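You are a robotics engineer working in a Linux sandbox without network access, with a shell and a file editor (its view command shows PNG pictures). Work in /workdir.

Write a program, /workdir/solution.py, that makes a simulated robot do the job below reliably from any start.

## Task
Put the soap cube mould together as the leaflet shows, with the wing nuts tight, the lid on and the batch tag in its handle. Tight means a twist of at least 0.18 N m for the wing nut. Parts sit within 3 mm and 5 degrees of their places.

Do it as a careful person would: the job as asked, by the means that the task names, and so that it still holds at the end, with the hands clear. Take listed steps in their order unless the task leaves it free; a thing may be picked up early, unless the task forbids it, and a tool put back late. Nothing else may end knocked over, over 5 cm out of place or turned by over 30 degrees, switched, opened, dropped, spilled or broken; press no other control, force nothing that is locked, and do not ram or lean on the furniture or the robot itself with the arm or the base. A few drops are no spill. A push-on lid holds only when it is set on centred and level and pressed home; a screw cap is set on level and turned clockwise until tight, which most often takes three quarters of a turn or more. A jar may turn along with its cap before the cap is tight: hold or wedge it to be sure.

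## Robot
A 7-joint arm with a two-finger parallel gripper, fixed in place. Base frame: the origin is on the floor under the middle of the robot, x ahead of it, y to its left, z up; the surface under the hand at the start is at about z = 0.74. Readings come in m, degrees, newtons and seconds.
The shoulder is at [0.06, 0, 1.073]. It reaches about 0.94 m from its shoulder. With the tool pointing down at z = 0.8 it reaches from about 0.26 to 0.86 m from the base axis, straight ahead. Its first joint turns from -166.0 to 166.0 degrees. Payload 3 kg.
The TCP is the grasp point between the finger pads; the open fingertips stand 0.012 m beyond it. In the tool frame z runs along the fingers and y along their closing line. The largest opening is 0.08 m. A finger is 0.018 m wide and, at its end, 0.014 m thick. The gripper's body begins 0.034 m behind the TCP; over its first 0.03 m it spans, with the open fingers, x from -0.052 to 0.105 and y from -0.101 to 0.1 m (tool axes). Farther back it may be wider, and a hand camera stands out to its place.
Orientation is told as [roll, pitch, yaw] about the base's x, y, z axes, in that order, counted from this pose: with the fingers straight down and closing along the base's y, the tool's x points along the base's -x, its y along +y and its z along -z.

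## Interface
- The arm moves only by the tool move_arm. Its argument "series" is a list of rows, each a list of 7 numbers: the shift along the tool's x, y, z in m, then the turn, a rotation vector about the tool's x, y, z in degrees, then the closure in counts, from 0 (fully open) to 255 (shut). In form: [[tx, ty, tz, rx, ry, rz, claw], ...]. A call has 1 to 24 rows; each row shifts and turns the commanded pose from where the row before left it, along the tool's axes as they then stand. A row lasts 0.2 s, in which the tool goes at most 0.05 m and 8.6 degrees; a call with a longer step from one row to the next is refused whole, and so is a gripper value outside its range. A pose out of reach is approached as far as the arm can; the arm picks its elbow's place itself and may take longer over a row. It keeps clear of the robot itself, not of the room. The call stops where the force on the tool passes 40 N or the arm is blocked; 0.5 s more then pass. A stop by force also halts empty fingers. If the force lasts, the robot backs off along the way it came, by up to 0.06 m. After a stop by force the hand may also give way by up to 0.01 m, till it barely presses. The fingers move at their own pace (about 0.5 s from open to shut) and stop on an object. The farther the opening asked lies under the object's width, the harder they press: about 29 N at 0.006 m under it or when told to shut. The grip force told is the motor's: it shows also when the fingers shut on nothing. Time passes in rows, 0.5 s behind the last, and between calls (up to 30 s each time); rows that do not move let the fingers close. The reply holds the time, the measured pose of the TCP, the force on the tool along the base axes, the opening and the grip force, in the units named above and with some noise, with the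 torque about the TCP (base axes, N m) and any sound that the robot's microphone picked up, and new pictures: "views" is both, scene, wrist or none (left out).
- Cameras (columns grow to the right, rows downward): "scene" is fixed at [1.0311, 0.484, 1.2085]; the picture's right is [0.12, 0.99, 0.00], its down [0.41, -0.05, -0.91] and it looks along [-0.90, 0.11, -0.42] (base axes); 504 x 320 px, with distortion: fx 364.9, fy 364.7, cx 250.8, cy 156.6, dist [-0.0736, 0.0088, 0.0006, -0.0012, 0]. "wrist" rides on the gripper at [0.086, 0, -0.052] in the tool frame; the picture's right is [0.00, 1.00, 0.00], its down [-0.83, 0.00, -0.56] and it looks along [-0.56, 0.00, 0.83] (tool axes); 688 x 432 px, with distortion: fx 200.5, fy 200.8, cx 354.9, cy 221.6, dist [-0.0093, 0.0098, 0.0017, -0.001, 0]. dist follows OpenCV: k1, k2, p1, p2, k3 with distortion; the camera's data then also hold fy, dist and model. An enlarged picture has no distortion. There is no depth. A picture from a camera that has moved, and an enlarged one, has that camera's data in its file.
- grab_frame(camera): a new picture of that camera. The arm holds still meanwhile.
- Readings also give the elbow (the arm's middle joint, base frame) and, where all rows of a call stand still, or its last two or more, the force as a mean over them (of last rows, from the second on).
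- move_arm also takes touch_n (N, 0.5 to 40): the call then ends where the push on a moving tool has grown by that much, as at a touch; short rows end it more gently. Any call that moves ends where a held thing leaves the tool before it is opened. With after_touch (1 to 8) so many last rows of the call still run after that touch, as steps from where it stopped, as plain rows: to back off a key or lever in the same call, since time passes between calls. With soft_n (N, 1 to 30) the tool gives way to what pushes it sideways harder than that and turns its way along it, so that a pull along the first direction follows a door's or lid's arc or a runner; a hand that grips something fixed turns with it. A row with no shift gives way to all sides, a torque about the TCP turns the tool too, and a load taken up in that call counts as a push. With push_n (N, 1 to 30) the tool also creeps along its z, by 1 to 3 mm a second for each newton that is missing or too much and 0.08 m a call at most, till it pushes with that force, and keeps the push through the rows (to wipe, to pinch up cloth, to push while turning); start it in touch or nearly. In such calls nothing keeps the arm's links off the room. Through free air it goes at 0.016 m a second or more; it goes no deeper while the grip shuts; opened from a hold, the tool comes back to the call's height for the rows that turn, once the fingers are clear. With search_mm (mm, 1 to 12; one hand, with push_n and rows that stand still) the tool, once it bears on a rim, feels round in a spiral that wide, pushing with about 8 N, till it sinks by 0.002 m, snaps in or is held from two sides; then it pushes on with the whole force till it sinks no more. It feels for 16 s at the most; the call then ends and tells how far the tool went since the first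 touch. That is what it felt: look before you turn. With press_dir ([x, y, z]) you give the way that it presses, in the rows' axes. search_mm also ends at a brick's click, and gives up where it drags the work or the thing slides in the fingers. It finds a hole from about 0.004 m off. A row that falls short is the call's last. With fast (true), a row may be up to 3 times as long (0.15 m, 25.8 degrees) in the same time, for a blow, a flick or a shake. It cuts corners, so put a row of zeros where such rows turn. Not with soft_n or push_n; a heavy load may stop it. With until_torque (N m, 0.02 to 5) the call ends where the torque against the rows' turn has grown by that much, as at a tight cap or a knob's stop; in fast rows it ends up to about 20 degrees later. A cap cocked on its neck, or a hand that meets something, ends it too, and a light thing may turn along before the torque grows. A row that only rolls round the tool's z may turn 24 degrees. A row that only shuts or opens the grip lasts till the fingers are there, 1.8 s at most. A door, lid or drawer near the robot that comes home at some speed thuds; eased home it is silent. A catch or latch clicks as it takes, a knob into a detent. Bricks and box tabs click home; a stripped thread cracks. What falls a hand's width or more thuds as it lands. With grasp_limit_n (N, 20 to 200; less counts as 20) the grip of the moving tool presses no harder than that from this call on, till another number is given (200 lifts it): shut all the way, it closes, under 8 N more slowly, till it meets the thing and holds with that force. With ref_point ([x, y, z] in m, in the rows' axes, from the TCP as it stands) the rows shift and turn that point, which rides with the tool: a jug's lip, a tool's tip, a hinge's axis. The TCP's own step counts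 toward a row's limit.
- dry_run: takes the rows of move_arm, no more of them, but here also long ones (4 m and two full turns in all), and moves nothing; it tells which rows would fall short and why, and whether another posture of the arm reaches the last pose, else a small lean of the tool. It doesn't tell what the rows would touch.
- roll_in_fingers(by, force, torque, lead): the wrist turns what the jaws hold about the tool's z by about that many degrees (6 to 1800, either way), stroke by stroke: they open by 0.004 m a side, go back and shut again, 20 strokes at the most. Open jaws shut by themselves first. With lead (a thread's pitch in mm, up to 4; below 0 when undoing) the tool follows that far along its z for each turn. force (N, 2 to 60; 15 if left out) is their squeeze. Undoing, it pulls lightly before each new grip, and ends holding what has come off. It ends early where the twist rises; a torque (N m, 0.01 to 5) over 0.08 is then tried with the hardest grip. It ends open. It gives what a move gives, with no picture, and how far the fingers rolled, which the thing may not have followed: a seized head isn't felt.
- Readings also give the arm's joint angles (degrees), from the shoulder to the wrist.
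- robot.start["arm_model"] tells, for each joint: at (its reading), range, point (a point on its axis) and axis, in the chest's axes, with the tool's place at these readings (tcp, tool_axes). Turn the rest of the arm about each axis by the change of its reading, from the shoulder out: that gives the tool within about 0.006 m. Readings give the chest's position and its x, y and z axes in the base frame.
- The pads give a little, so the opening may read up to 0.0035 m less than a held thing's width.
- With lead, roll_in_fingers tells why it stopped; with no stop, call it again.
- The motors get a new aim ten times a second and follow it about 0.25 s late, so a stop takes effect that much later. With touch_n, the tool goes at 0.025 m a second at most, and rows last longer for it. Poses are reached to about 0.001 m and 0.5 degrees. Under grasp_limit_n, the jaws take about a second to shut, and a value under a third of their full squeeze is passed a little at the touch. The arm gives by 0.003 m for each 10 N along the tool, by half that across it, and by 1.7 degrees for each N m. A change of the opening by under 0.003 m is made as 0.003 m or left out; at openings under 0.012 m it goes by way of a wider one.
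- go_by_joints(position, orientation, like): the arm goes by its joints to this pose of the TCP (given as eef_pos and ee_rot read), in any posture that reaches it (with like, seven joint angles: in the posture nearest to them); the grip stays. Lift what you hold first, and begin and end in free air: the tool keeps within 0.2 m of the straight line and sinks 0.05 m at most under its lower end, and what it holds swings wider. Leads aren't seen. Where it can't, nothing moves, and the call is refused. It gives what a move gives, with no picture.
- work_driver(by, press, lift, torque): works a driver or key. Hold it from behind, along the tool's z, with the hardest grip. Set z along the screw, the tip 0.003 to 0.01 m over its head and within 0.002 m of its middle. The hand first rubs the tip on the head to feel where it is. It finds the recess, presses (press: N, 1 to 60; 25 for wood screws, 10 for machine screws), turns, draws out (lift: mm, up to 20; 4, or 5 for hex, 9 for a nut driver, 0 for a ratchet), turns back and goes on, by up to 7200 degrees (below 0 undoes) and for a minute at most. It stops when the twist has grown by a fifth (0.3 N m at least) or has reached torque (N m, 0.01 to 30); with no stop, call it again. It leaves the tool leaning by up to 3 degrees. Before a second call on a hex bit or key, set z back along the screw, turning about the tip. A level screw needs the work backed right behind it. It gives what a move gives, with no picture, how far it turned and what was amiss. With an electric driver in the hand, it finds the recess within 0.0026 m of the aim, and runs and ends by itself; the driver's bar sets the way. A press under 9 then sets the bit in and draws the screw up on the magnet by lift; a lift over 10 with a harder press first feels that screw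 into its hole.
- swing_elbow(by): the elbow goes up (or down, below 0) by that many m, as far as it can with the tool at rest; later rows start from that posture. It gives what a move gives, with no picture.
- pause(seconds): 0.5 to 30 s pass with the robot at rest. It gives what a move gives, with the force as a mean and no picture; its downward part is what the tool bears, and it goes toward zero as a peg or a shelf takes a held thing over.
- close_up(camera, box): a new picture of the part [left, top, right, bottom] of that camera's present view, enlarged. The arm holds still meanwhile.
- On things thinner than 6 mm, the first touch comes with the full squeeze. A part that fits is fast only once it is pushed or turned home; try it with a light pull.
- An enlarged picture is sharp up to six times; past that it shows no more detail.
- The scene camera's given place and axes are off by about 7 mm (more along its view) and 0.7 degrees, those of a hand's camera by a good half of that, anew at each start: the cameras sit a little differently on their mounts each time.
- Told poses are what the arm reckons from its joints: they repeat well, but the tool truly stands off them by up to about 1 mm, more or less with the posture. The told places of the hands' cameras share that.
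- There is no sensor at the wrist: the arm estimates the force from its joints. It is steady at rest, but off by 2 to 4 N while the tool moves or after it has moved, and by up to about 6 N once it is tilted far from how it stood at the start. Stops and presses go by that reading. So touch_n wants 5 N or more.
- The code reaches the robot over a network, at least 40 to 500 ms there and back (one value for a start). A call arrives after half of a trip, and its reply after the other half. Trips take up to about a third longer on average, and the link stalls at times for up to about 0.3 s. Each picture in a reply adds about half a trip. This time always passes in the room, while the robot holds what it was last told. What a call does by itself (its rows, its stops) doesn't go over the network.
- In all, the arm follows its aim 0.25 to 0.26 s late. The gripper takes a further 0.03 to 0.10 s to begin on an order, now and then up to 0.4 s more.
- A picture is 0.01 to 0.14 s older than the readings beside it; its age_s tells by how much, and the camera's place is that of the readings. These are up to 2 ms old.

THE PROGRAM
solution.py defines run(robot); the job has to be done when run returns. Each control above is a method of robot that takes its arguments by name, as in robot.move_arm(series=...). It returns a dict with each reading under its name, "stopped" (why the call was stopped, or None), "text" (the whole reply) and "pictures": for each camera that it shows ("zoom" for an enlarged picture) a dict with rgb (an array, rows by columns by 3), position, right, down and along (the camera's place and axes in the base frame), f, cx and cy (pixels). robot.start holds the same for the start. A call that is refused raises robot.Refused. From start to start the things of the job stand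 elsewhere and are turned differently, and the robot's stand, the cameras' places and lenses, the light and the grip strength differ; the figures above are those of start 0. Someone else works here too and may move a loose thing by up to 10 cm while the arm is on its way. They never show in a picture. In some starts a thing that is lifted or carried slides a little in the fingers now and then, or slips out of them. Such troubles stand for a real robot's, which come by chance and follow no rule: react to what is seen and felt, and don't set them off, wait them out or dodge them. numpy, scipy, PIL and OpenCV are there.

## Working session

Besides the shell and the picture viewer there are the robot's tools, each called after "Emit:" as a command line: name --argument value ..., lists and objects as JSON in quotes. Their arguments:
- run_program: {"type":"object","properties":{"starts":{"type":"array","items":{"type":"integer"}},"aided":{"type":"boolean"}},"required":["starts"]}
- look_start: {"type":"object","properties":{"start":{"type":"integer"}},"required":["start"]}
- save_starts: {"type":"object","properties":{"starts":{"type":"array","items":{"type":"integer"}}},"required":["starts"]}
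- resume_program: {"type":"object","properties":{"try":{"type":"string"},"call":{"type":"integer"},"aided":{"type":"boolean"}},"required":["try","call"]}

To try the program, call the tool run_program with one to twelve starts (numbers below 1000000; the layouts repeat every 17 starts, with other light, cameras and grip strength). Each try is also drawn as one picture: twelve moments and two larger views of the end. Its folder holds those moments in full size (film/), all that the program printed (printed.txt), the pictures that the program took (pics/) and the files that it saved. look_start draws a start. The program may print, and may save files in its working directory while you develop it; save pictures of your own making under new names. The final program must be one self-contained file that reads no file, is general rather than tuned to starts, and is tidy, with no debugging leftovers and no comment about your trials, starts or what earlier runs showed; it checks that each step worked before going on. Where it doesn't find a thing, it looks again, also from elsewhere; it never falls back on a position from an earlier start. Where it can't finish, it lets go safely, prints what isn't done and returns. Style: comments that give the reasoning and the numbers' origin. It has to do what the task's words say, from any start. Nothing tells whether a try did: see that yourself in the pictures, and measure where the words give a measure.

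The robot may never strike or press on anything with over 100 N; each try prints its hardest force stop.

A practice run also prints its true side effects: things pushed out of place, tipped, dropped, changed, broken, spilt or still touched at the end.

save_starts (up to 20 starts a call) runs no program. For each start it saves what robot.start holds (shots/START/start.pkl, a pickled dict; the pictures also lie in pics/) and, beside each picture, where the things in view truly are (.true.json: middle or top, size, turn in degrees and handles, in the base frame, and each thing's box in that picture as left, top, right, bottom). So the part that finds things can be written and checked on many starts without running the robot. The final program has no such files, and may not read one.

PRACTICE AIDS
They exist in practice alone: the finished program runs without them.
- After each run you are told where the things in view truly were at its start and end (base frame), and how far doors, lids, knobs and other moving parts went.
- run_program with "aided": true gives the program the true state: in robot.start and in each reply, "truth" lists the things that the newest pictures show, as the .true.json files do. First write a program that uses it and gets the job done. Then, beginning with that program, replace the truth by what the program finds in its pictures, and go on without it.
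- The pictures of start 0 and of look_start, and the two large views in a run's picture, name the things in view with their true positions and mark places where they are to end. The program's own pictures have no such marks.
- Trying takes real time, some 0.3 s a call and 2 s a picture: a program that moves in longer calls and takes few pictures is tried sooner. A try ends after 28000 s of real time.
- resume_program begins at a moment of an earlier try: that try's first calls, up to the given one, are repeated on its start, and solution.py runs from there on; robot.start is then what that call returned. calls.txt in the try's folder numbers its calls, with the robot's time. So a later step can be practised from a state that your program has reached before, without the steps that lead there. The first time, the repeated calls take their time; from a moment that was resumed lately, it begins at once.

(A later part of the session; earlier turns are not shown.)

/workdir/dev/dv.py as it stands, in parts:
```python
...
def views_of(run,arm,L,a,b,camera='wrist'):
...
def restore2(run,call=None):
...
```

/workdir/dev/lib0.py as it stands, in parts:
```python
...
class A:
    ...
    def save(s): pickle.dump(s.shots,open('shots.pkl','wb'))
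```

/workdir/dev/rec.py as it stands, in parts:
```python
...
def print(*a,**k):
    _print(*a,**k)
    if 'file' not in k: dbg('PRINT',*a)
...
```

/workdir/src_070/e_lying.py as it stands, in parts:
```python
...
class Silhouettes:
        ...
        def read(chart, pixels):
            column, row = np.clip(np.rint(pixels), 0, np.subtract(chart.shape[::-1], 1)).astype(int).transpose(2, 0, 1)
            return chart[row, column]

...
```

```bash
cd /workdir && cat src/e_lying.py; diff src_066/e_lying.py src/e_lying.py; diff src_066/g_bench.py src/g_bench.py | head -120
```

```text
# ------------------------------------------------------------------------- parts that have fallen

# The base's two colours. The tag's face is a deeper yellow than its top edge.
BOARD, LINING = draw_plain('board', (290, 180, 16.5)), draw_plain('liner', (200, 120, LINER))
FACE_TONES = {**TONES, TAG: (0.13, -0.87, -0.04), BOARD: TONES[BASE], LINING: (0, 0, 0), NUT: STEEL}
HANDLE_MIDDLE, HANDLE_SIZE = np.array([(0, 0, 5), (92, 19, 26)]) * MM  # from the lid's middle


class Silhouettes:
    """Scores the ways that a part may lie, by how much of its colour it covers and by the edges on its outline.

    The part is taken for a plain box. Of the lid only the handle has a colour.
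    """

    def __init__(self, shape, views, white, known):
        self.shape = shape
        centre, size = (HANDLE_MIDDLE, HANDLE_SIZE) if shape is LID else (0, shape.size)
        points, normals = [], []  # patches of the box's faces; a normal's length is its patch's area
        for axis, side in itertools.product(range(3), (-1, 1)):
            counts = np.where(np.arange(3) == axis, 1, np.minimum(np.ceil(size / 0.012), 8))
            grid = np.array(list(itertools.product(*((np.arange(count) + 0.5) / count - 0.5 for count in counts))))
            grid[:, axis] = side / 2
            points.append(centre + grid * size)
            normals.append(np.tile(np.eye(3)[axis] * side * np.prod(size) / size[axis] / len(grid), (len(grid), 1)))
        drawing, every = (shape, 3) if shape is LID else (draw_plain('box', size / MM, 25), 1)
        self.points, self.normals = np.float32(np.concatenate(points)), np.float32(np.concatenate(normals))
        self.outline = np.float32(apply(inv(shape.middle), drawing.points)[::every])
        self.reaches = np.float32(drawing.reaches[::every])
        self.charts = [self._charts(view, white, known) for view in views]

    def _charts(self, view, white, known):
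        """What each pixel gives for being covered, and for lying on the outline."""
        per_mm = view.per_mm(view.ground(view.extent / 2, TABLE + 0.03))
        tone = np.subtract(FACE_TONES[self.shape], (0, 0, 0.3))  # most faces get less light than the top
        colours = cv2.GaussianBlur(view.rgb, None, 0.7)
        alike = np.minimum(2 * likeness(colours, tone, white, 0.09, 0.6), 1).astype(np.float32)
        # The table's wood is only 0.13 yellower than the walls', so a pixel counts for the one that it is more like.
        alike *= likeness(colours, tone, white, 0.06, 0.6) > likeness(colours, TABLE_TOP, white, 0.06, 0.25)
        # The colour says little where a known part has it too, or in a patch that is wider than any part.
        explained = np.zeros_like(alike)
        base = next(part for part in known if part.shape is BASE)
        for part in [Part(BOARD, raised(base.place, -BOARD.size[2])), Part(LINING, base.place), *known]:
            pixels = view.project(part.corners())
            if part is not base and np.abs(pixels).max() < 5 * view.extent[0]:
                same = np.linalg.norm(np.subtract(FACE_TONES[part.shape], tone)[:2]) < 0.1
                cv2.fillConvexPoly(explained, cv2.convexHull(np.rint(pixels).astype(np.int32)), int(same))
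        explained = np.maximum(ndimage.maximum_filter(explained, int(4 * per_mm) + 1),
                               ndimage.grey_opening(ndimage.median_filter(alike, 3), int(65 * per_mm)))
        shows = view.shows(np.stack(np.meshgrid(*map(np.arange, view.extent)), axis=-1))
        cover = (alike * (1 - 0.85 * explained) - 0.5 * (1 - alike)) * shows
        return view, cv2.GaussianBlur(cover, None, 2.5 * per_mm) * shows, view.edge_chart(per_mm, 1.5) * shows

    def scores(self, middles, rotations):
        """In square metres of well coloured face; an edge is worth a strip of 6 mm."""
        rotations, middles = np.float32(rotations.as_matrix()).transpose(0, 2, 1), np.float32(middles[:, None])
        points, outline, total = self.points @ rotations + middles, self.outline @ rotations + middles, 0

        def read(chart, pixels):
            column, row = np.clip(np.rint(pixels), 0, np.subtract(chart.shape[::-1], 1)).astype(int).transpose(2, 0, 1)
            return chart[row, column]

        for view, cover, edges in self.charts:
            areas = np.maximum(np.sum(self.normals @ rotations * unit(view.eye - middles), axis=-1), 0)
            pixels = view.project(outline)
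            along = (view.project(outline + self.reaches @ rotations) - pixels) @ (1, 1j)
            agreement = np.real(step_across(along) * read(edges, pixels))
            total += (np.sum(read(cover, view.project(points)) * areas, axis=1)
                      + 0.04 * agreement @ np.linalg.norm(self.reaches, axis=1))
        # Its lowest point lies between the table and the top of the mould.
        lowest = outline[..., 2].min(axis=1)
        return total / len(self.charts) - 0.1 * np.abs(lowest - np.clip(lowest, TABLE, TABLE + 0.085))

    def places(self, allowed):
        """Places that differ by 8 mm or more, the best first; `allowed` tells where the middle may be.

        6000 are strewn over the coloured pixels. The better ones then try random steps, which shrink from 12 to 1 mm.
        """
        random, middles = np.random.default_rng(0), []
        for view, cover, _ in self.charts:
            weights = np.maximum(cover.ravel().astype(float) - 0.1, 1e-9)
            chosen = random.choice(cover.size, 6000 // len(self.charts), p=weights / weights.sum())
            rows, columns = np.unravel_index(chosen, cover.shape)
            middles.extend(view.ground(np.c_[columns, rows], TABLE + random.uniform(0.005, 0.11, len(rows))))
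        middles, count = np.array(middles), len(middles)
        rolls = random.normal(0, 15, count) if self.shape is LID else random.uniform(0, 180, count)
        yaws, pitches = random.uniform(0, 180, count), random.normal(0, 20, count)
        rotations = Rotation.from_euler('ZYX', np.c_[yaws, pitches, rolls], degrees=True)
        scores = self.scores(middles, rotations) + allowed(middles)
        for generation, reach in enumerate(np.geomspace(0.012, 0.001, 40)):
            count = max(40, int(300 * 0.85 ** generation))
            tries = 1200 // count
            parents = np.repeat(np.argsort(-scores)[:count], tries)
            steps = random.normal(0, reach, (len(parents), 6)) * (random.random((len(parents), 6)) < 0.5)
            steps[::tries] = 0
            middles = middles[parents] + rotations[parents].apply(steps[:, :3] * (1.5, 1, 1))
            rotations = rotations[parents] * Rotation.from_rotvec(steps[:, 3:] / self.shape.radii)
            scores = self.scores(middles, rotations) + allowed(middles)
            fittest = scores.reshape(count, tries).argmax(axis=1) + np.arange(count) * tries
            middles, rotations, scores = middles[fittest], rotations[fittest], scores[fittest]
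        found = []
        for index in np.argsort(-scores):
            place = pose(middles[index], rotations[index].as_matrix()) @ inv(self.shape.middle)
            corners = apply(place, self.shape.corners())
            if all(np.linalg.norm(corners[:, None] - other, axis=2).min(axis=1).max() > 0.008 for other in found):
                found.append(corners)
                yield place


def ink_on(tag, views, white):
    """How much print shows where a tag at this place has its first line; its foot is blank."""
    line, ink = apply(tag, np.array([[(x, 0, z) for x in range(-32, 33)] for z in range(34, 48)]) * MM), 0
    for view in views:
        colours = view.sample(view.project(line))
        paper = ndimage.grey_closing(colours, (7, 7, 1))
        ink += np.sum(likeness(paper, FACE_TONES[TAG], white, 0.2, 1.0) * (1 - colours[..., 1] / (paper[..., 1] + 1)))
    return ink


def flips_of(shape, place, views, white):
    """The ways round that a part may have within one box. Grooves and slots tell them apart in a fit; the bar is
    alike on both sides."""
    half_turns = np.eye(4), *(turn(axis, 180) for axis in 'zxy')
    flips = [place @ shape.middle @ half_turn @ inv(shape.middle) for half_turn in half_turns]
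    if shape is TAG:
        return [max(flips, key=lambda flip: ink_on(flip, views, white))]
    return [max(flips, key=lambda flip: flip[2, 2])] if shape in (BAR, LID) else flips


def fits_fallen(shape, boxes, views, white, known):
    """The fits of a part that lies any way round in one of these boxes, the best first."""
    spread, fits = np.r_[np.full(3, 0.004), np.degrees(0.004 / shape.radii)], []
    for box in boxes:
        for place in flips_of(shape, box, views, white):
            for search in ((0.008, 0.003, 0.003, 0, 0, 0), None, None):
                fit = Fit(views, [Freedom([Part(shape, place)], spread, search, place @ shape.middle)], known)
                place = fit.place
            fits.append(fit)
    return sorted(fits, key=lambda fit: -fit.merit_of(fit.parts))
38a39,40
>         # The table's wood is only 0.13 yellower than the walls', so a pixel counts for the one that it is more like.
>         alike *= likeness(colours, tone, white, 0.06, 0.6) > likeness(colours, TABLE_TOP, white, 0.06, 0.25)
73,74c75,76
<     def places(self):
<         """Places that differ by 8 mm or more, the best first.
---
>     def places(self, allowed):
>         """Places that differ by 8 mm or more, the best first; `allowed` tells where the middle may be.
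88c90
<         scores = self.scores(middles, rotations)
---
>         scores = self.scores(middles, rotations) + allowed(middles)
97c99
<             scores = self.scores(middles, rotations)
---
>             scores = self.scores(middles, rotations) + allowed(middles)
129,130c131,132
< def fit_fallen(shape, boxes, views, white, known):
<     """The best fit of a part that lies any way round in one of these boxes."""
---
> def fits_fallen(shape, boxes, views, white, known):
>     """The fits of a part that lies any way round in one of these boxes, the best first."""
138c140
<     return max(fits, key=lambda fit: fit.merit_of(fit.parts))
---
>     return sorted(fits, key=lambda fit: -fit.merit_of(fit.parts))
15a16,20
> def away_from(points, spots):
>     """Whether points lie over 60 mm from all these spots. Farther off, a close look at a spot may cut a part off."""
>     return np.all([np.linalg.norm((points - spot)[..., :2], axis=-1) > 0.06 for spot in spots], axis=0)
> 
> 
26c31
<         self.moved_to = {}  # where the hand has left a fallen part of each kind
---
>         self.left_at = []  # where the hand has last left or lost a part
128,131c133,136
<     def inset(self, point):
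<         """How far a point lies within the table's edges and before the leaflet, which stands 70 mm behind the base."""
<         x, y, _ = apply(inv(self.mat), point)
<         return min(0.62 - abs(x), 0.16 - y, apply(inv(self.table.place), point)[1])
---
>     def inset(self, points):
>         """How far points lie within the table's edges and before the leaflet, which stands 70 mm behind the base."""
>         x, y, _ = apply(inv(self.mat), points).T
>         return np.min([0.62 - abs(x), 0.16 - y, apply(inv(self.table.place), points).T[1]], axis=0)
133,134c138,139
<     def on_table(self, point):
<         return self.inset(point) > 0
---
>     def on_table(self, points):
>         return self.inset(points) > 0
141,143c146,149
<     def find_lying(self, shape, views):
<         """The boxes in which a part may lie any way round, the likeliest first."""
<         yield from Silhouettes(shape, views, self.white, self.around()).places()
---
>     def find_lying(self, shape, views, seen=()):
>         """The boxes in which a part may lie any way round, away from the spots already seen; the likeliest first."""
>         silhouettes = Silhouettes(shape, views, self.white, self.around())
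>         return silhouettes.places(lambda middles: self.on_table(middles) & away_from(middles, seen))
184c190
<         coloured = (Part(shape, box).middle() for box in self.find_lying(shape, views))
---
>         left_at = [np.r_[spot[:2], self.mat[2, 3]] for spot in self.left_at]
186,188c192,194
<         for spot in [*stands, *self.moved_to.pop(shape, []), *itertools.islice(coloured, 12), self.base[:3, 3]]:
<             unseen = all(np.linalg.norm((spot - other)[:2]) > 0.06 for other in seen)
<             if unseen and self.missing(shape) and self.on_table(spot):
---
>         coloured = (Part(shape, next(self.find_lying(shape, views, seen))).middle() for _ in range(3))
>         for spot in itertools.chain(stands, left_at, coloured, [self.base[:3, 3]]):
>             if self.on_table(spot) and away_from(spot, seen):
196c202,204
<         if doubtful and self.missing(shape):
---
>             if not self.missing(shape):
>                 return
>         if doubtful:
199c207
<     def measure(self, shape, spot):
---
>     def measure(self, shape, spot, may_follow=True):
212,214c220,224
<         lies = (box for box in self.find_lying(shape, views) if self.on_table(Part(shape, box).middle()))
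<         boxes = [*itertools.islice(stands, 1), *itertools.islice(lies, 4)]
<         if not boxes:
---
>         boxes = [*itertools.islice(stands, 1), *itertools.islice(self.find_lying(shape, views), 4)]
>         # Inside the mould, a false fit shows only the few edges that suit it. A true one dips in by 3 mm at the most.
>         fits = fits_fallen(shape, boxes, views, self.white, self.around())
>         fit = next((fit for fit in fits if Part(shape, fit.place).gap_to(self.mould()) > -4.5 * MM), None)
>         if fit is None:
216c226,228
<         fit = fit_fallen(shape, boxes, views, self.white, self.around())
---
>         middle = Part(shape, fit.place).middle()
>         if may_follow and fit.support > 0.55 and away_from(middle, [spot]):
>             return self.measure(shape, middle, may_follow=False)
239c251
<         seen = fit_fallen(LONG_WALL, [place], [view], self.white, self.around()).place
---
>         seen = fits_fallen(LONG_WALL, [place], [view], self.white, self.around())[0].place
266a279
>             self.ground.leave_out(nut)
```

```bash
cd /workdir && grep -n "def sheet" -A8 dev/dv.py; cat > dev/t94.py <<'E'
exec(open('/workdir/dev/dv.py').read())
ims=[]
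for run,k,a,b in (('070_start10',410,426,435),('070_start10',410,436,445),('070_start15',406,419,428),('070_start16',70,114,126)):
    arm,bench,L=restore2(run,k); V=views_of(run,arm,L,a,b); print(len(V))
    ims+=[np.clip(v.rgb,0,255).astype(np.uint8) for v in V[-3:]]
Image.fromarray(np.vstack([np.hstack([cv2.resize(i,(560,352)) for i in ims[j:j+3]]) for j in range(0,12,3)])).save('m1.png')
E
python3 dev/t94.py
```

```text
21:def sheet(ims,out='/workdir/m1.png',width=1500,labels=None):
22-    x=y=h=0; pos=[]
23-    for i in ims:
24-        if x+i.shape[1]>width and x>0: x=0;y+=h+3;h=0
25-        pos.append((x,y)); x+=i.shape[1]+3; h=max(h,i.shape[0])
26-    W=Image.new('RGB',(max(p[0]+i.shape[1] for p,i in zip(pos,ims)),y+h)); d=ImageDraw.Draw(W)
27-    for k,(p,i) in enumerate(zip(pos,ims)):
28-        W.paste(Image.fromarray(np.ascontiguousarray(i).astype(np.uint8)),p)
29-        if labels: d.text((p[0]+2,p[1]+2),str(labels[k]),fill=(255,255,0))
3
3
3
3
```

View /workdir/m1.png

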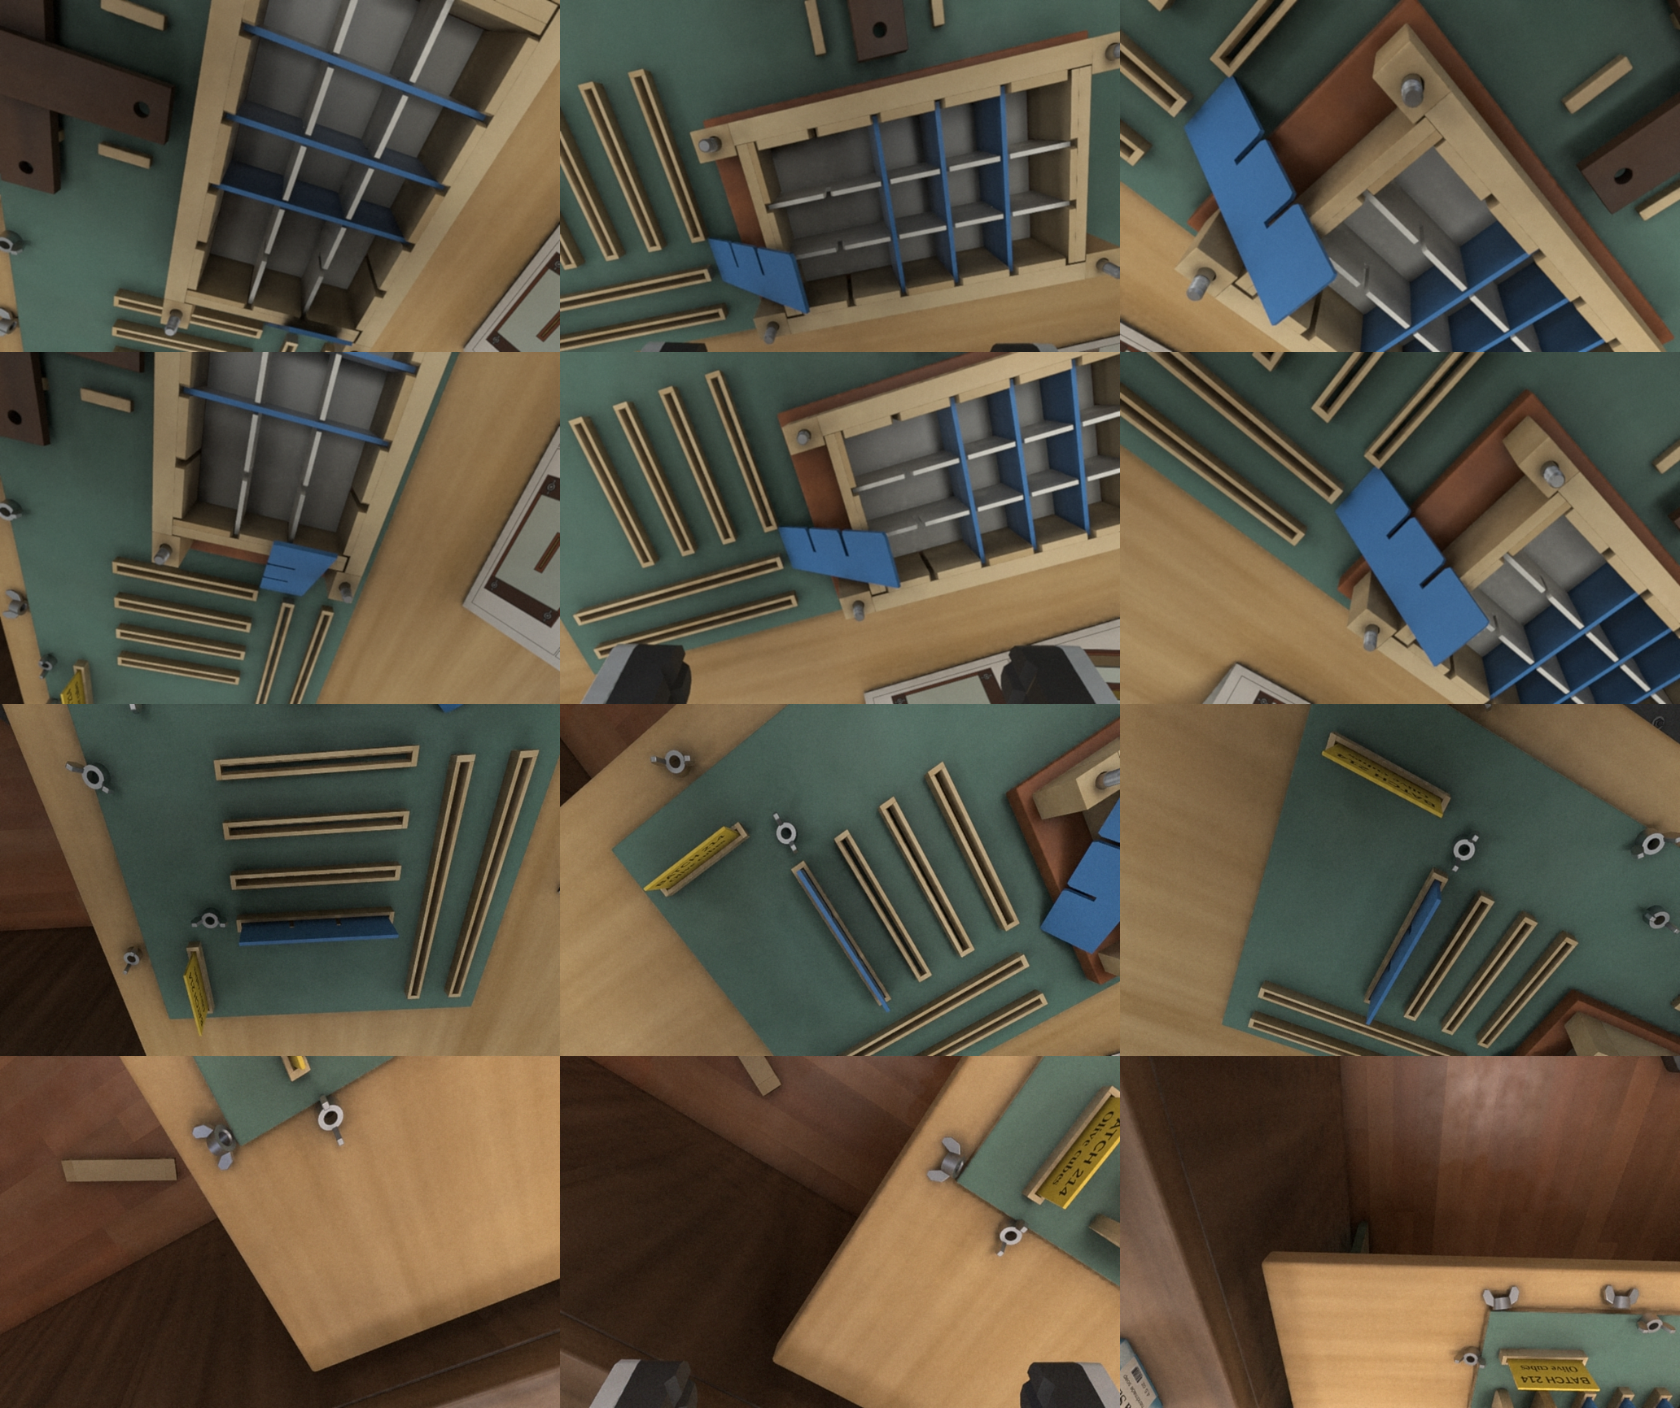

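```bash
cd /workdir && cat dev/t84.py | head -30; grep -n "def find_parts" -A24 src/e_find.py; grep -n "def guesses" -A26 src/e_find.py; grep -n "def gap_to" -A10 src/b_shapes.py; grep -n "def merit_of" -B8 -A6 src/c_vision.py
```

```text
exec(open('/workdir/dev/dv.py').read())
import re
def measured(run,least=.68):
    d=rundir(run); F=fits(run)
    for l in open(d+'/dbg.txt'):
        if ']   measured ' in l and float(l.split()[-1])>least:
            sup=float(l.split()[-1]); call,k=map(int,re.match(r'\[(\d+)\|(\d+)',l).groups())
            name=l.split('measured ')[1].split(' near')[0]; at=np.array(l.split(' at [')[1].split(']')[0].split(),float)*1e-3
            tilt=float(l.split('tilt ')[1].split()[0])
            C=[f for f in F[:k+1] if call-6<f['call']<=call and f['parts'][0][0]==name]
            f=min(C,key=lambda f:np.linalg.norm(Part(SHN[name],f['parts'][0][1]).middle()-at)+abs(f['support']-sup)*.05+abs(tilt_of(f['parts'][0][1])-tilt)*1e-3)
            p=Part(SHN[name],f['parts'][0][1],fallen=True); yield call,p.moved(at-p.middle())
if __name__=='__main__':
  run='066_start144'
  arm,bench,L=restore2(run); bench.loose=[p for p in bench.loose if p.shape is not SHORT_DIVIDER]
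  for call,part in measured(run,.85):
    for play in (11,8,6):
        hold=HOLDS[part.shape]
        for g in grasps_for(hold): g.opening=g.width+play*MM
        t=time.time(); G=list(grasps_on(arm,part,hold,bench.obstacles()))
        print(call,play,len(G),[(round(g.along*1e3),g.pitch,g.roll,g.height) for g in G[:2]],round(time.time()-t))
108:def find_parts(shape, views, floor, half_size, white, known):
109-    """The parts of a shape that stand on this floor (a pose) and in no known part, the clearest first."""
110-    chart, known = LevelMap(views, raised(floor, TOP_FACES[shape][0] * MM), half_size), list(known)
111-    for place in itertools.islice(chart.guesses(shape, white), 10):
112-        guess = Part(shape, place)
113-        if guess.gap_to(known) > -MM and not guess.is_among(known):
114-            fit = fit_standing(guess, nearest_views(views, place, 2), known)
115-            if fit.support > 0.6 and not Part(shape, fit.place).is_among(known):
116-                known.append(Part(shape, upright(fit.place)))
117-                yield known[-1]
118-
119-
120-MAT_THICKNESS, REST_HEIGHT, RACK_HEIGHT = 9 * MM, 8 * MM, 12 * MM
121-STEEL, MAT, TABLE_TOP = (0, 0, -0.5), (-0.24, -0.04, -0.8), (0.18, -0.28, -0.4)
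122-NUT_MIDDLE = shift(z=9 * MM)
123-NUT_HULL = NUT.points[ConvexHull(NUT.points).vertices]
124-
125-
126-def find_mat_and_table(views, floor, half_size, white):
127-    """The mat, which lies in this floor (a pose), and the table, from its front edge at the mat's right-hand end."""
128-    chart = LevelMap(views, floor, half_size)
129-    patch = apply(inv(floor), chart.largest_patch(chart.likeness(MAT, white, 0.07)))
130-    yaw = min(np.arange(-15, 15, 0.2), key=lambda yaw: np.prod(np.ptp(apply(turn('z', -yaw), patch)[:, :2], axis=0)))
131-    frame, patch = floor @ standing((0, 0, -MAT_THICKNESS), yaw), apply(turn('z', -yaw), patch)
132-    low, high = patch.min(axis=0), patch.max(axis=0)
68:    def guesses(self, shape, white, tolerance=0.1):
69-        """Places for a part whose top face lies in this plane, the likeliest first."""
70-        level, half_length, y = np.array(TOP_FACES[shape]) * MM
71-        on_top = (np.abs(shape.points[:, 2] - level) < MM) & (shape.reaches[:, 2] == 0)
72-        outline, along = shape.points[on_top], shape.reaches[on_top]
73-        # An edge's colour step lies across it, hence the minus.
74-        facing = -np.cos(2 * np.arctan2(along[:, 1], along[:, 0]))
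75-        inside = np.array(list(itertools.product(np.linspace(-half_length, half_length, 15), (-y, y), [0])))
76-        alike = self.likeness(TONES[shape], white, tolerance)
77-        # The ends of the face move by 3 mm from one yaw to the next.
78-        yaws = np.linspace(0, 180, 2 * int(np.pi / 2 * np.abs(outline[:, 0]).max() / (3 * MM)), endpoint=False)
79-        best, best_yaw = np.zeros(alike.shape), np.zeros(alike.shape)
80-        for yaw in yaws:
81-            edges = np.real(self.edges * np.exp(-2j * np.radians(yaw))).astype(np.float32)
82-            score = (self.mean_over(edges, apply(turn('z', yaw), outline), facing)
83-                     * self.mean_over(alike, apply(turn('z', yaw), inside), 1.0))
84-            best_yaw[score > best] = yaw
85-            best = np.maximum(best, score)
86-        while best.max() > 0.04:
87-            spot = np.unravel_index(np.argmax(best), best.shape)
88-            place = standing(self.points[spot] - (0, 0, level), yaw_of(self.corner) + best_yaw[spot])
89-            yield place
90-            best[np.all(np.abs(apply(inv(place), self.points)[..., :2]) < (half_length / 2, 0.012), axis=-1)] = 0
91-
92-
93-def nearest_views(views, place, count):
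94-    showing = [view for view in views if view.inside(view.project(place[:3, 3]))]
292:    def gap_to(self, others):
293-        """About the least distance to the other parts."""
294-        pairs = (pair for other in others for pair in ((self, other), (other, self)))
295-        return min((one.gaps(apply(other.place, other.shape.points)).min() for one, other in pairs), default=1.0)
296-
297-    def is_among(self, others):
298-        """Whether it is one of the others over again. That shows in no gap, as the two then share all their edges."""
299-        return any(other.shape is self.shape and np.linalg.norm(self.middle() - other.middle()) < 5 * MM
300-                   for other in others)
301-
302-    def moved(self, slide):
202-        mine = np.isin(self.owners, [self.parts.index(part) for part in parts])
203-        return self.weights[mine].sum(), mine.sum()
204-
205-    def support_of(self, parts):
206-        """The share of their visible edges that was found, 0 to 1; a handful of edges proves nothing."""
207-        found, count = self.found(parts)
208-        return found / max(count, 20)
209-
210:    def merit_of(self, parts):
211-        """For choosing between poses: a missing edge counts against one, or the one that shows most would win."""
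212-        found, count = self.found(parts)
213-        return found - 0.36 * count
214-
215-    @property
216-    def place(self):
```

```bash
cd /workdir && ls src && wc -l src/*.py && diff -rq src src_070; grep -n "def measure" -A75 src/g_bench.py
```

```text
a_head.py
b_shapes.py
c_vision.py
d_arm.py
e_find.py
e_lying.py
f_plan.py
g_bench.py
h_build.py
i_nuts.py
z_run.py
    99 src/a_head.py
   303 src/b_shapes.py
   315 src/c_vision.py
   275 src/d_arm.py
   228 src/e_find.py
   140 src/e_lying.py
   158 src/f_plan.py
   379 src/g_bench.py
   327 src/h_build.py
   335 src/i_nuts.py
    65 src/z_run.py
  2624 total
207:    def measure(self, shape, spot, may_follow=True):
208-        """The part near a spot, however it lies, and the support that views from three sides give it."""
209-        arm, views = self.arm, []
210-        arm.jaws(arm.WIDEST)
211-        for side, lean, slant in ((-60, 0, 28), (0, 15, 5), (60, 0, 28)):
212-            with contextlib.suppress(Trouble):
213-                arm.travel(arm.viewpoint(spot, arm.bearing(spot) + side, 0.3, lean, slant))
214-                views.append(arm.look(spot + 0.15 * np.r_[np.eye(3)[:2], -np.eye(3)[:2]]))
215-        if len(views) < 2:
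216-            return None, 0
217-        self.follow_mat(views)
218-        # Seen edge on, a plate that stands shows little colour. The leaflet shows much of every part's.
219-        stands = (part.place for part in self.find_standing(shape, views) if np.linalg.norm(part.middle() - spot) < 0.1)
220-        boxes = [*itertools.islice(stands, 1), *itertools.islice(self.find_lying(shape, views), 4)]
221-        # Inside the mould, a false fit shows only the few edges that suit it. A true one dips in by 3 mm at the most.
222-        fits = fits_fallen(shape, boxes, views, self.white, self.around())
223-        fit = next((fit for fit in fits if Part(shape, fit.place).gap_to(self.mould()) > -4.5 * MM), None)
224-        if fit is None:
225-            return None, 0
226-        middle = Part(shape, fit.place).middle()
227-        if may_follow and fit.support > 0.55 and away_from(middle, [spot]):
228-            return self.measure(shape, middle, may_follow=False)
229-        on_grooves = shape is LONG_WALL and fit.place[2, 1] > 0.7 and fit.support > 0.6
230-        place = self.tell_top(fit.place) if on_grooves else fit.place
231-        sunk = min(0, Part(shape, place).gap_to(self.fixtures[:2]))
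232-        part, support = Part(shape, raised(place, -sunk), fallen=True), fit.support
233-        # Where it stands on its foot, or a plate in its rack, a fit that knows this is the finer one.
234-        level = self.mat[2, 3] + min(levels_of(shape), key=lambda level: abs(self.mat[2, 3] + level - part.place[2, 3]))
235-        racked = any(rack.shape is RACKS.get(shape) and distance(rack.place, part.place) < 0.012
236-                     for rack in self.fixtures)
237-        if tilt_of(part.place) < 5 and abs(level - part.place[2, 3]) < 0.004 and (racked or shape not in RACKS):
238-            foot = standing((*part.place[:2, 3], level), yaw_of(part.place))
239-            fit = fit_standing(Part(shape, foot), views, self.around())
240-            if fit.support > support - 0.07:
241-                part, support = Part(shape, upright(fit.place)), max(fit.support, support)
242-        dbg('  measured', shape.name, 'near', spot * 1e3, 'at', part.middle() * 1e3, 'tilt', tilt_of(part.place), 'yaw', yaw_of(part.place), 'fallen', part.fallen, support)
243-        return (None, 0) if part.is_among(self.around()) else (part, support)
244-
245-    def tell_top(self, place):
246-        """A long wall that lies on its grooves shows only from the side which edge has their wider mouths."""
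247-        arm, wall = self.arm, Part(LONG_WALL, place)
248-        outward = arm.bearing(wall.middle())
249-        arm.travel(arm.viewpoint(wall.middle(), outward + wrap(yaw_of(place) + 90 - outward, 180), 0.27, slant=45))
250-        view = arm.look(apply(place, LONG_WALL.corners() * (0.6, 1, 1)))
251-        seen = fits_fallen(LONG_WALL, [place], [view], self.white, self.around())[0].place
252-        dbg('  top', seen[:3, 2] @ place[:3, 2], seen[2, 1])
253-        flipped = place @ LONG_WALL.middle @ turn('y', 180) @ inv(LONG_WALL.middle)
254-        return place if seen[:3, 2] @ place[:3, 2] > 0 else flipped
255-
256-    def follow_mat(self, views):
257-        """The mat can slide with all that is on it, which its racks show."""
258-        racks = [part for part in self.fixtures if part.shape in RACKS.values()]
259-        if racks:
260-            slide = Freedom(racks, (0.004, 0.004, 0, 0, 0, 0.7), (0.01, 0.01, 0, 0, 0, 1.5))
261-            if Fit(views, [slide], self.around()).support > 0.4:
262-                dbg('  mat', mmdeg(slide.step))
263-                self.mat = slide.motion @ self.mat
264-                for part in self.fixtures + self.loose:
265-                    part.place = part.place if part is self.table else slide.motion @ part.place
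266-
267-    def grounds(self):
268-        """The heights of all that a part may lie on: table, mat, rests, racks, base, dividers, walls and bars."""
269-        on_base = BASE_HEIGHT + np.array([LINER, LINER + DIVIDER_HEIGHT, WALL_HEIGHT, WALL_HEIGHT + BAR_HEIGHT])
270-        return self.mat[2, 3] + np.r_[-MAT_THICKNESS, 0, REST_HEIGHT, RACK_HEIGHT, on_base * MM]
271-
272-    def search_nuts(self, views):
273-        self.ground = Ground(views, self.mat @ FIELD_MIDDLE, FIELD, self.white, self.around())
274-        spots = list(filter(self.on_table, self.ground.spots))[:7]
275-        dbg('spots', *[apply(inv(self.base), spot)[:2].round(3) * 1e3 for spot in spots])
276-        spots = (spot for spot in spots if not any(part.stands_over(spot, 0.008) for part in self.loose))
277-        for nut in itertools.islice(filter(None, map(self.measure_nut, spots)), self.missing(NUT)):
278-            self.loose.append(nut)
279-            self.ground.leave_out(nut)
280-
281:    def measure_nut(self, spot, levels=None):
282-        """The nut at this spot, from two views 40 degrees apart; None if there is none."""
283-        arm, views = self.arm, []
284-        for side in (-45, 45):
285-            arm.travel(arm.viewpoint(spot, arm.bearing(spot) + side, 0.28, slant=28))
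286-            views.append(arm.look(spot + 0.035 * np.r_[np.eye(3), -np.eye(3)]))
287-        if levels is None:
288-            levels = self.mat[2, 3] - np.array([1, 0.5, 0]) * MAT_THICKNESS
289-        fit = fit_nut(views, spot, levels, self.around())
290-        dbg('  nut', fit.place[:3, 3] * 1e3, 'tilt', tilt_of(fit.place), 'xtilt', np.degrees(np.arcsin(fit.place[2, 0])), 'yaw', yaw_of(fit.place), 'low', apply(fit.place, NUT_HULL)[:, 2].min() * 1e3, fit.support)
291-        return Part(NUT, fit.place) if fit.support > 0.6 else None
292-
293-    def look_at_mould(self, part):
294-        """Both cameras on the mould and one more part; each sees well across the other's line of sight."""
295-        points = np.concatenate([self.outline(), part.corners()])
296-        return [self.arm.look(points), self.arm.look_from_room(points)]
297-
298-    def fit_mould(self, views, freedom, least):
299-        """Fits the mould and one more part together, so that the cameras' errors cancel between them."""
300-        mould = self.mould()
301-        freedoms = [Freedom(mould, (0.003, 0.003, 0.001, 0.15, 0.15, 1), (0.004, 0.004, 0, 0, 0, 1))]
302-        freedoms += [Freedom(mould + freedom.parts, (MM, MM, MM, 0.15, 0.15, 0.15), view=view) for view in views[1:]]
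303-        # Built parts have some 0.6 mm of play.
304-        freedoms += [Freedom([part], (0.3 * MM, 0.3 * MM, 0, 0, 0, 0.12)) for part in mould[1:]]
305-        fit = Fit(views, [*freedoms, freedom])
306-        dbg('  mould', mmdeg(freedoms[0].step), fit.support_of(mould), '| part', mmdeg(freedom.step), fit.support_of(freedom.parts), fit.found(freedom.parts)[1])
307-        if fit.support_of(mould) < least:
308-            raise Trouble('the mould is not where it was')
309-        return fit
310-
311-    def see(self, views, guesses, least=0.35):
312-        """The base and one more part as the hand camera sees them, and that part's support.
313-
314-        The first guess at the part is the usual one. Another is only believed where it explains clearly more edges,
315-        and no smaller a share of its own: from the side, a divider that is too high lines up with the one behind it.
316-        What is found of the mould is kept, except for its height and level, which are calibrated.
317-        """
318-        best, merit, support = None, 0, 0
319-        for count, guess in enumerate(guesses):
320-            if count > 1 and support > 0.65:
321-                break
322-            fit = self.fit_mould(views, guess, least)
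323-            its_merit, its_support = fit.merit_of(guess.parts), fit.support_of(guess.parts)
324-            if best is None or its_merit > 1.1 * merit + 1.3 and its_support > support - 0.02:
325-                best, merit, support = fit, its_merit, its_support
326-        base = best.place
327-        for part, seen in zip(self.built, best.parts[1:]):
328-            part.place = inv(base) @ best.place_of(seen)
329-        self.base = standing((*base[:2, 3], self.base[2, 3]), yaw_of(base))
330-        return base, best.place_of(best.parts[-1]), support
331-
332-    def bring(self, shape, in_hand, place):
333-        """Brings a held part to this place in the base's frame, wherever the mould is by now, and sees both."""
334-        arm = self.arm
335-        arm.travel(arm.within_reach(self.base @ place @ inv(in_hand)))
336-        arm.check_load(shape)
337-        # In its place the mould shows 0.8 of its edges or more, until the lid is on; shifted along itself, up to 0.7.
338-        with contextlib.suppress(Trouble):
339-            return self.see_in_hand(shape, in_hand, least=0.4 if shape in (LID, TAG) else 0.75)
340-        self.find_mould()
341-        arm.travel(arm.within_reach(self.base @ place @ inv(in_hand)))
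342-        return self.see_in_hand(shape, in_hand)
343-
344-    def see_in_hand(self, shape, in_hand, least=0.35):
345-        """The base as the hand camera sees it, and the held part's pose in the tool's frame; it may have slid."""
346-        views = self.look_at_mould(Part(shape, self.arm.tool @ in_hand))
347-        tool = views[0].tool
348-        gripped = Freedom([Part(shape, tool @ in_hand)], (0.7 * MM, 0.7 * MM, 0.7 * MM, 0.5, 0.4, 0.5), pivot=tool)
349-        slid = [Freedom([Part(shape, tool @ turn('y', swivel) @ in_hand)], (0.006, 0.7 * MM, 0.006, 0.5, 5, 0.5),
350-                        (0.01, 0, 0.01, 0, 8, 0), tool) for swivel in (0, 14, -14, 28, -28)]
351-        base, place, support = self.see(views, [gripped, *slid], least)
352-        if support < 0.45:
353-            raise Trouble(f'the {shape.name} is not seen in the hand')
354-        return base, inv(tool) @ place
355-
356-    def see_in_seat(self, seat):
```

```bash
cd /workdir && cat src/e_lying.py; cat dev/t84.py
```

```text
# ------------------------------------------------------------------------- parts that have fallen

# The base's two colours. The tag's face is a deeper yellow than its top edge.
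BOARD, LINING = draw_plain('board', (290, 180, 16.5)), draw_plain('liner', (200, 120, LINER))
FACE_TONES = {**TONES, TAG: (0.13, -0.87, -0.04), BOARD: TONES[BASE], LINING: (0, 0, 0), NUT: STEEL}
HANDLE_MIDDLE, HANDLE_SIZE = np.array([(0, 0, 5), (92, 19, 26)]) * MM  # from the lid's middle


class Silhouettes:
    """Scores the ways that a part may lie, by how much of its colour it covers and by the edges on its outline.

    The part is taken for a plain box. Of the lid only the handle has a colour.
    """

    def __init__(self, shape, views, white, known):
        self.shape = shape
        centre, size = (HANDLE_MIDDLE, HANDLE_SIZE) if shape is LID else (0, shape.size)
        points, normals = [], []  # patches of the box's faces; a normal's length is its patch's area
        for axis, side in itertools.product(range(3), (-1, 1)):
            counts = np.where(np.arange(3) == axis, 1, np.minimum(np.ceil(size / 0.012), 8))
            grid = np.array(list(itertools.product(*((np.arange(count) + 0.5) / count - 0.5 for count in counts))))
            grid[:, axis] = side / 2
            points.append(centre + grid * size)
            normals.append(np.tile(np.eye(3)[axis] * side * np.prod(size) / size[axis] / len(grid), (len(grid), 1)))
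        drawing, every = (shape, 3) if shape is LID else (draw_plain('box', size / MM, 25), 1)
        self.points, self.normals = np.float32(np.concatenate(points)), np.float32(np.concatenate(normals))
        self.outline = np.float32(apply(inv(shape.middle), drawing.points)[::every])
        self.reaches = np.float32(drawing.reaches[::every])
        self.charts = [self._charts(view, white, known) for view in views]

    def _charts(self, view, white, known):
        """What each pixel gives for being covered, and for lying on the outline."""
        per_mm = view.per_mm(view.ground(view.extent / 2, TABLE + 0.03))
        tone = np.subtract(FACE_TONES[self.shape], (0, 0, 0.3))  # most faces get less light than the top
        colours = cv2.GaussianBlur(view.rgb, None, 0.7)
        alike = np.minimum(2 * likeness(colours, tone, white, 0.09, 0.6), 1).astype(np.float32)
        # The table's wood is only 0.13 yellower than the walls', so a pixel counts for the one that it is more like.
        alike *= likeness(colours, tone, white, 0.06, 0.6) > likeness(colours, TABLE_TOP, white, 0.06, 0.25)
        # The colour says little where a known part has it too, or in a patch that is wider than any part.
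        explained = np.zeros_like(alike)
        base = next(part for part in known if part.shape is BASE)
        for part in [Part(BOARD, raised(base.place, -BOARD.size[2])), Part(LINING, base.place), *known]:
            pixels = view.project(part.corners())
            if part is not base and np.abs(pixels).max() < 5 * view.extent[0]:
                same = np.linalg.norm(np.subtract(FACE_TONES[part.shape], tone)[:2]) < 0.1
                cv2.fillConvexPoly(explained, cv2.convexHull(np.rint(pixels).astype(np.int32)), int(same))
        explained = np.maximum(ndimage.maximum_filter(explained, int(4 * per_mm) + 1),
                               ndimage.grey_opening(ndimage.median_filter(alike, 3), int(65 * per_mm)))
        shows = view.shows(np.stack(np.meshgrid(*map(np.arange, view.extent)), axis=-1))
        cover = (alike * (1 - 0.85 * explained) - 0.5 * (1 - alike)) * shows
        return view, cv2.GaussianBlur(cover, None, 2.5 * per_mm) * shows, view.edge_chart(per_mm, 1.5) * shows

    def scores(self, middles, rotations):
        """In square metres of well coloured face; an edge is worth a strip of 6 mm."""
        rotations, middles = np.float32(rotations.as_matrix()).transpose(0, 2, 1), np.float32(middles[:, None])
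        points, outline, total = self.points @ rotations + middles, self.outline @ rotations + middles, 0

        def read(chart, pixels):
            column, row = np.clip(np.rint(pixels), 0, np.subtract(chart.shape[::-1], 1)).astype(int).transpose(2, 0, 1)
            return chart[row, column]

        for view, cover, edges in self.charts:
            areas = np.maximum(np.sum(self.normals @ rotations * unit(view.eye - middles), axis=-1), 0)
            pixels = view.project(outline)
            along = (view.project(outline + self.reaches @ rotations) - pixels) @ (1, 1j)
            agreement = np.real(step_across(along) * read(edges, pixels))
            total += (np.sum(read(cover, view.project(points)) * areas, axis=1)
                      + 0.04 * agreement @ np.linalg.norm(self.reaches, axis=1))
        # Its lowest point lies between the table and the top of the mould.
        lowest = outline[..., 2].min(axis=1)
        return total / len(self.charts) - 0.1 * np.abs(lowest - np.clip(lowest, TABLE, TABLE + 0.085))

    def places(self, allowed):
        """Places that differ by 8 mm or more, the best first; `allowed` tells where the middle may be.

        6000 are strewn over the coloured pixels. The better ones then try random steps, which shrink from 12 to 1 mm.
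        """
        random, middles = np.random.default_rng(0), []
        for view, cover, _ in self.charts:
            weights = np.maximum(cover.ravel().astype(float) - 0.1, 1e-9)
            chosen = random.choice(cover.size, 6000 // len(self.charts), p=weights / weights.sum())
            rows, columns = np.unravel_index(chosen, cover.shape)
            middles.extend(view.ground(np.c_[columns, rows], TABLE + random.uniform(0.005, 0.11, len(rows))))
        middles, count = np.array(middles), len(middles)
        rolls = random.normal(0, 15, count) if self.shape is LID else random.uniform(0, 180, count)
        yaws, pitches = random.uniform(0, 180, count), random.normal(0, 20, count)
        rotations = Rotation.from_euler('ZYX', np.c_[yaws, pitches, rolls], degrees=True)
        scores = self.scores(middles, rotations) + allowed(middles)
        for generation, reach in enumerate(np.geomspace(0.012, 0.001, 40)):
            count = max(40, int(300 * 0.85 ** generation))
            tries = 1200 // count
            parents = np.repeat(np.argsort(-scores)[:count], tries)
            steps = random.normal(0, reach, (len(parents), 6)) * (random.random((len(parents), 6)) < 0.5)
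            steps[::tries] = 0
            middles = middles[parents] + rotations[parents].apply(steps[:, :3] * (1.5, 1, 1))
            rotations = rotations[parents] * Rotation.from_rotvec(steps[:, 3:] / self.shape.radii)
            scores = self.scores(middles, rotations) + allowed(middles)
            fittest = scores.reshape(count, tries).argmax(axis=1) + np.arange(count) * tries
            middles, rotations, scores = middles[fittest], rotations[fittest], scores[fittest]
        found = []
        for index in np.argsort(-scores):
            place = pose(middles[index], rotations[index].as_matrix()) @ inv(self.shape.middle)
            corners = apply(place, self.shape.corners())
            if all(np.linalg.norm(corners[:, None] - other, axis=2).min(axis=1).max() > 0.008 for other in found):
                found.append(corners)
                yield place


def ink_on(tag, views, white):
    """How much print shows where a tag at this place has its first line; its foot is blank."""
    line, ink = apply(tag, np.array([[(x, 0, z) for x in range(-32, 33)] for z in range(34, 48)]) * MM), 0
    for view in views:
        colours = view.sample(view.project(line))
        paper = ndimage.grey_closing(colours, (7, 7, 1))
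        ink += np.sum(likeness(paper, FACE_TONES[TAG], white, 0.2, 1.0) * (1 - colours[..., 1] / (paper[..., 1] + 1)))
    return ink


def flips_of(shape, place, views, white):
    """The ways round that a part may have within one box. Grooves and slots tell them apart in a fit; the bar is
    alike on both sides."""
    half_turns = np.eye(4), *(turn(axis, 180) for axis in 'zxy')
    flips = [place @ shape.middle @ half_turn @ inv(shape.middle) for half_turn in half_turns]
    if shape is TAG:
        return [max(flips, key=lambda flip: ink_on(flip, views, white))]
    return [max(flips, key=lambda flip: flip[2, 2])] if shape in (BAR, LID) else flips


def fits_fallen(shape, boxes, views, white, known):
    """The fits of a part that lies any way round in one of these boxes, the best first."""
    spread, fits = np.r_[np.full(3, 0.004), np.degrees(0.004 / shape.radii)], []
    for box in boxes:
        for place in flips_of(shape, box, views, white):
            for search in ((0.008, 0.003, 0.003, 0, 0, 0), None, None):
                fit = Fit(views, [Freedom([Part(shape, place)], spread, search, place @ shape.middle)], known)
                place = fit.place
            fits.append(fit)
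    return sorted(fits, key=lambda fit: -fit.merit_of(fit.parts))
exec(open('/workdir/dev/dv.py').read())
import re
def measured(run,least=.68):
    d=rundir(run); F=fits(run)
    for l in open(d+'/dbg.txt'):
        if ']   measured ' in l and float(l.split()[-1])>least:
            sup=float(l.split()[-1]); call,k=map(int,re.match(r'\[(\d+)\|(\d+)',l).groups())
            name=l.split('measured ')[1].split(' near')[0]; at=np.array(l.split(' at [')[1].split(']')[0].split(),float)*1e-3
            tilt=float(l.split('tilt ')[1].split()[0])
            C=[f for f in F[:k+1] if call-6<f['call']<=call and f['parts'][0][0]==name]
            f=min(C,key=lambda f:np.linalg.norm(Part(SHN[name],f['parts'][0][1]).middle()-at)+abs(f['support']-sup)*.05+abs(tilt_of(f['parts'][0][1])-tilt)*1e-3)
            p=Part(SHN[name],f['parts'][0][1],fallen=True); yield call,p.moved(at-p.middle())
if __name__=='__main__':
  run='066_start144'
  arm,bench,L=restore2(run); bench.loose=[p for p in bench.loose if p.shape is not SHORT_DIVIDER]
  for call,part in measured(run,.85):
    for play in (11,8,6):
        hold=HOLDS[part.shape]
        for g in grasps_for(hold): g.opening=g.width+play*MM
        t=time.time(); G=list(grasps_on(arm,part,hold,bench.obstacles()))
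        print(call,play,len(G),[(round(g.along*1e3),g.pitch,g.roll,g.height) for g in G[:2]],round(time.time()-t))
```

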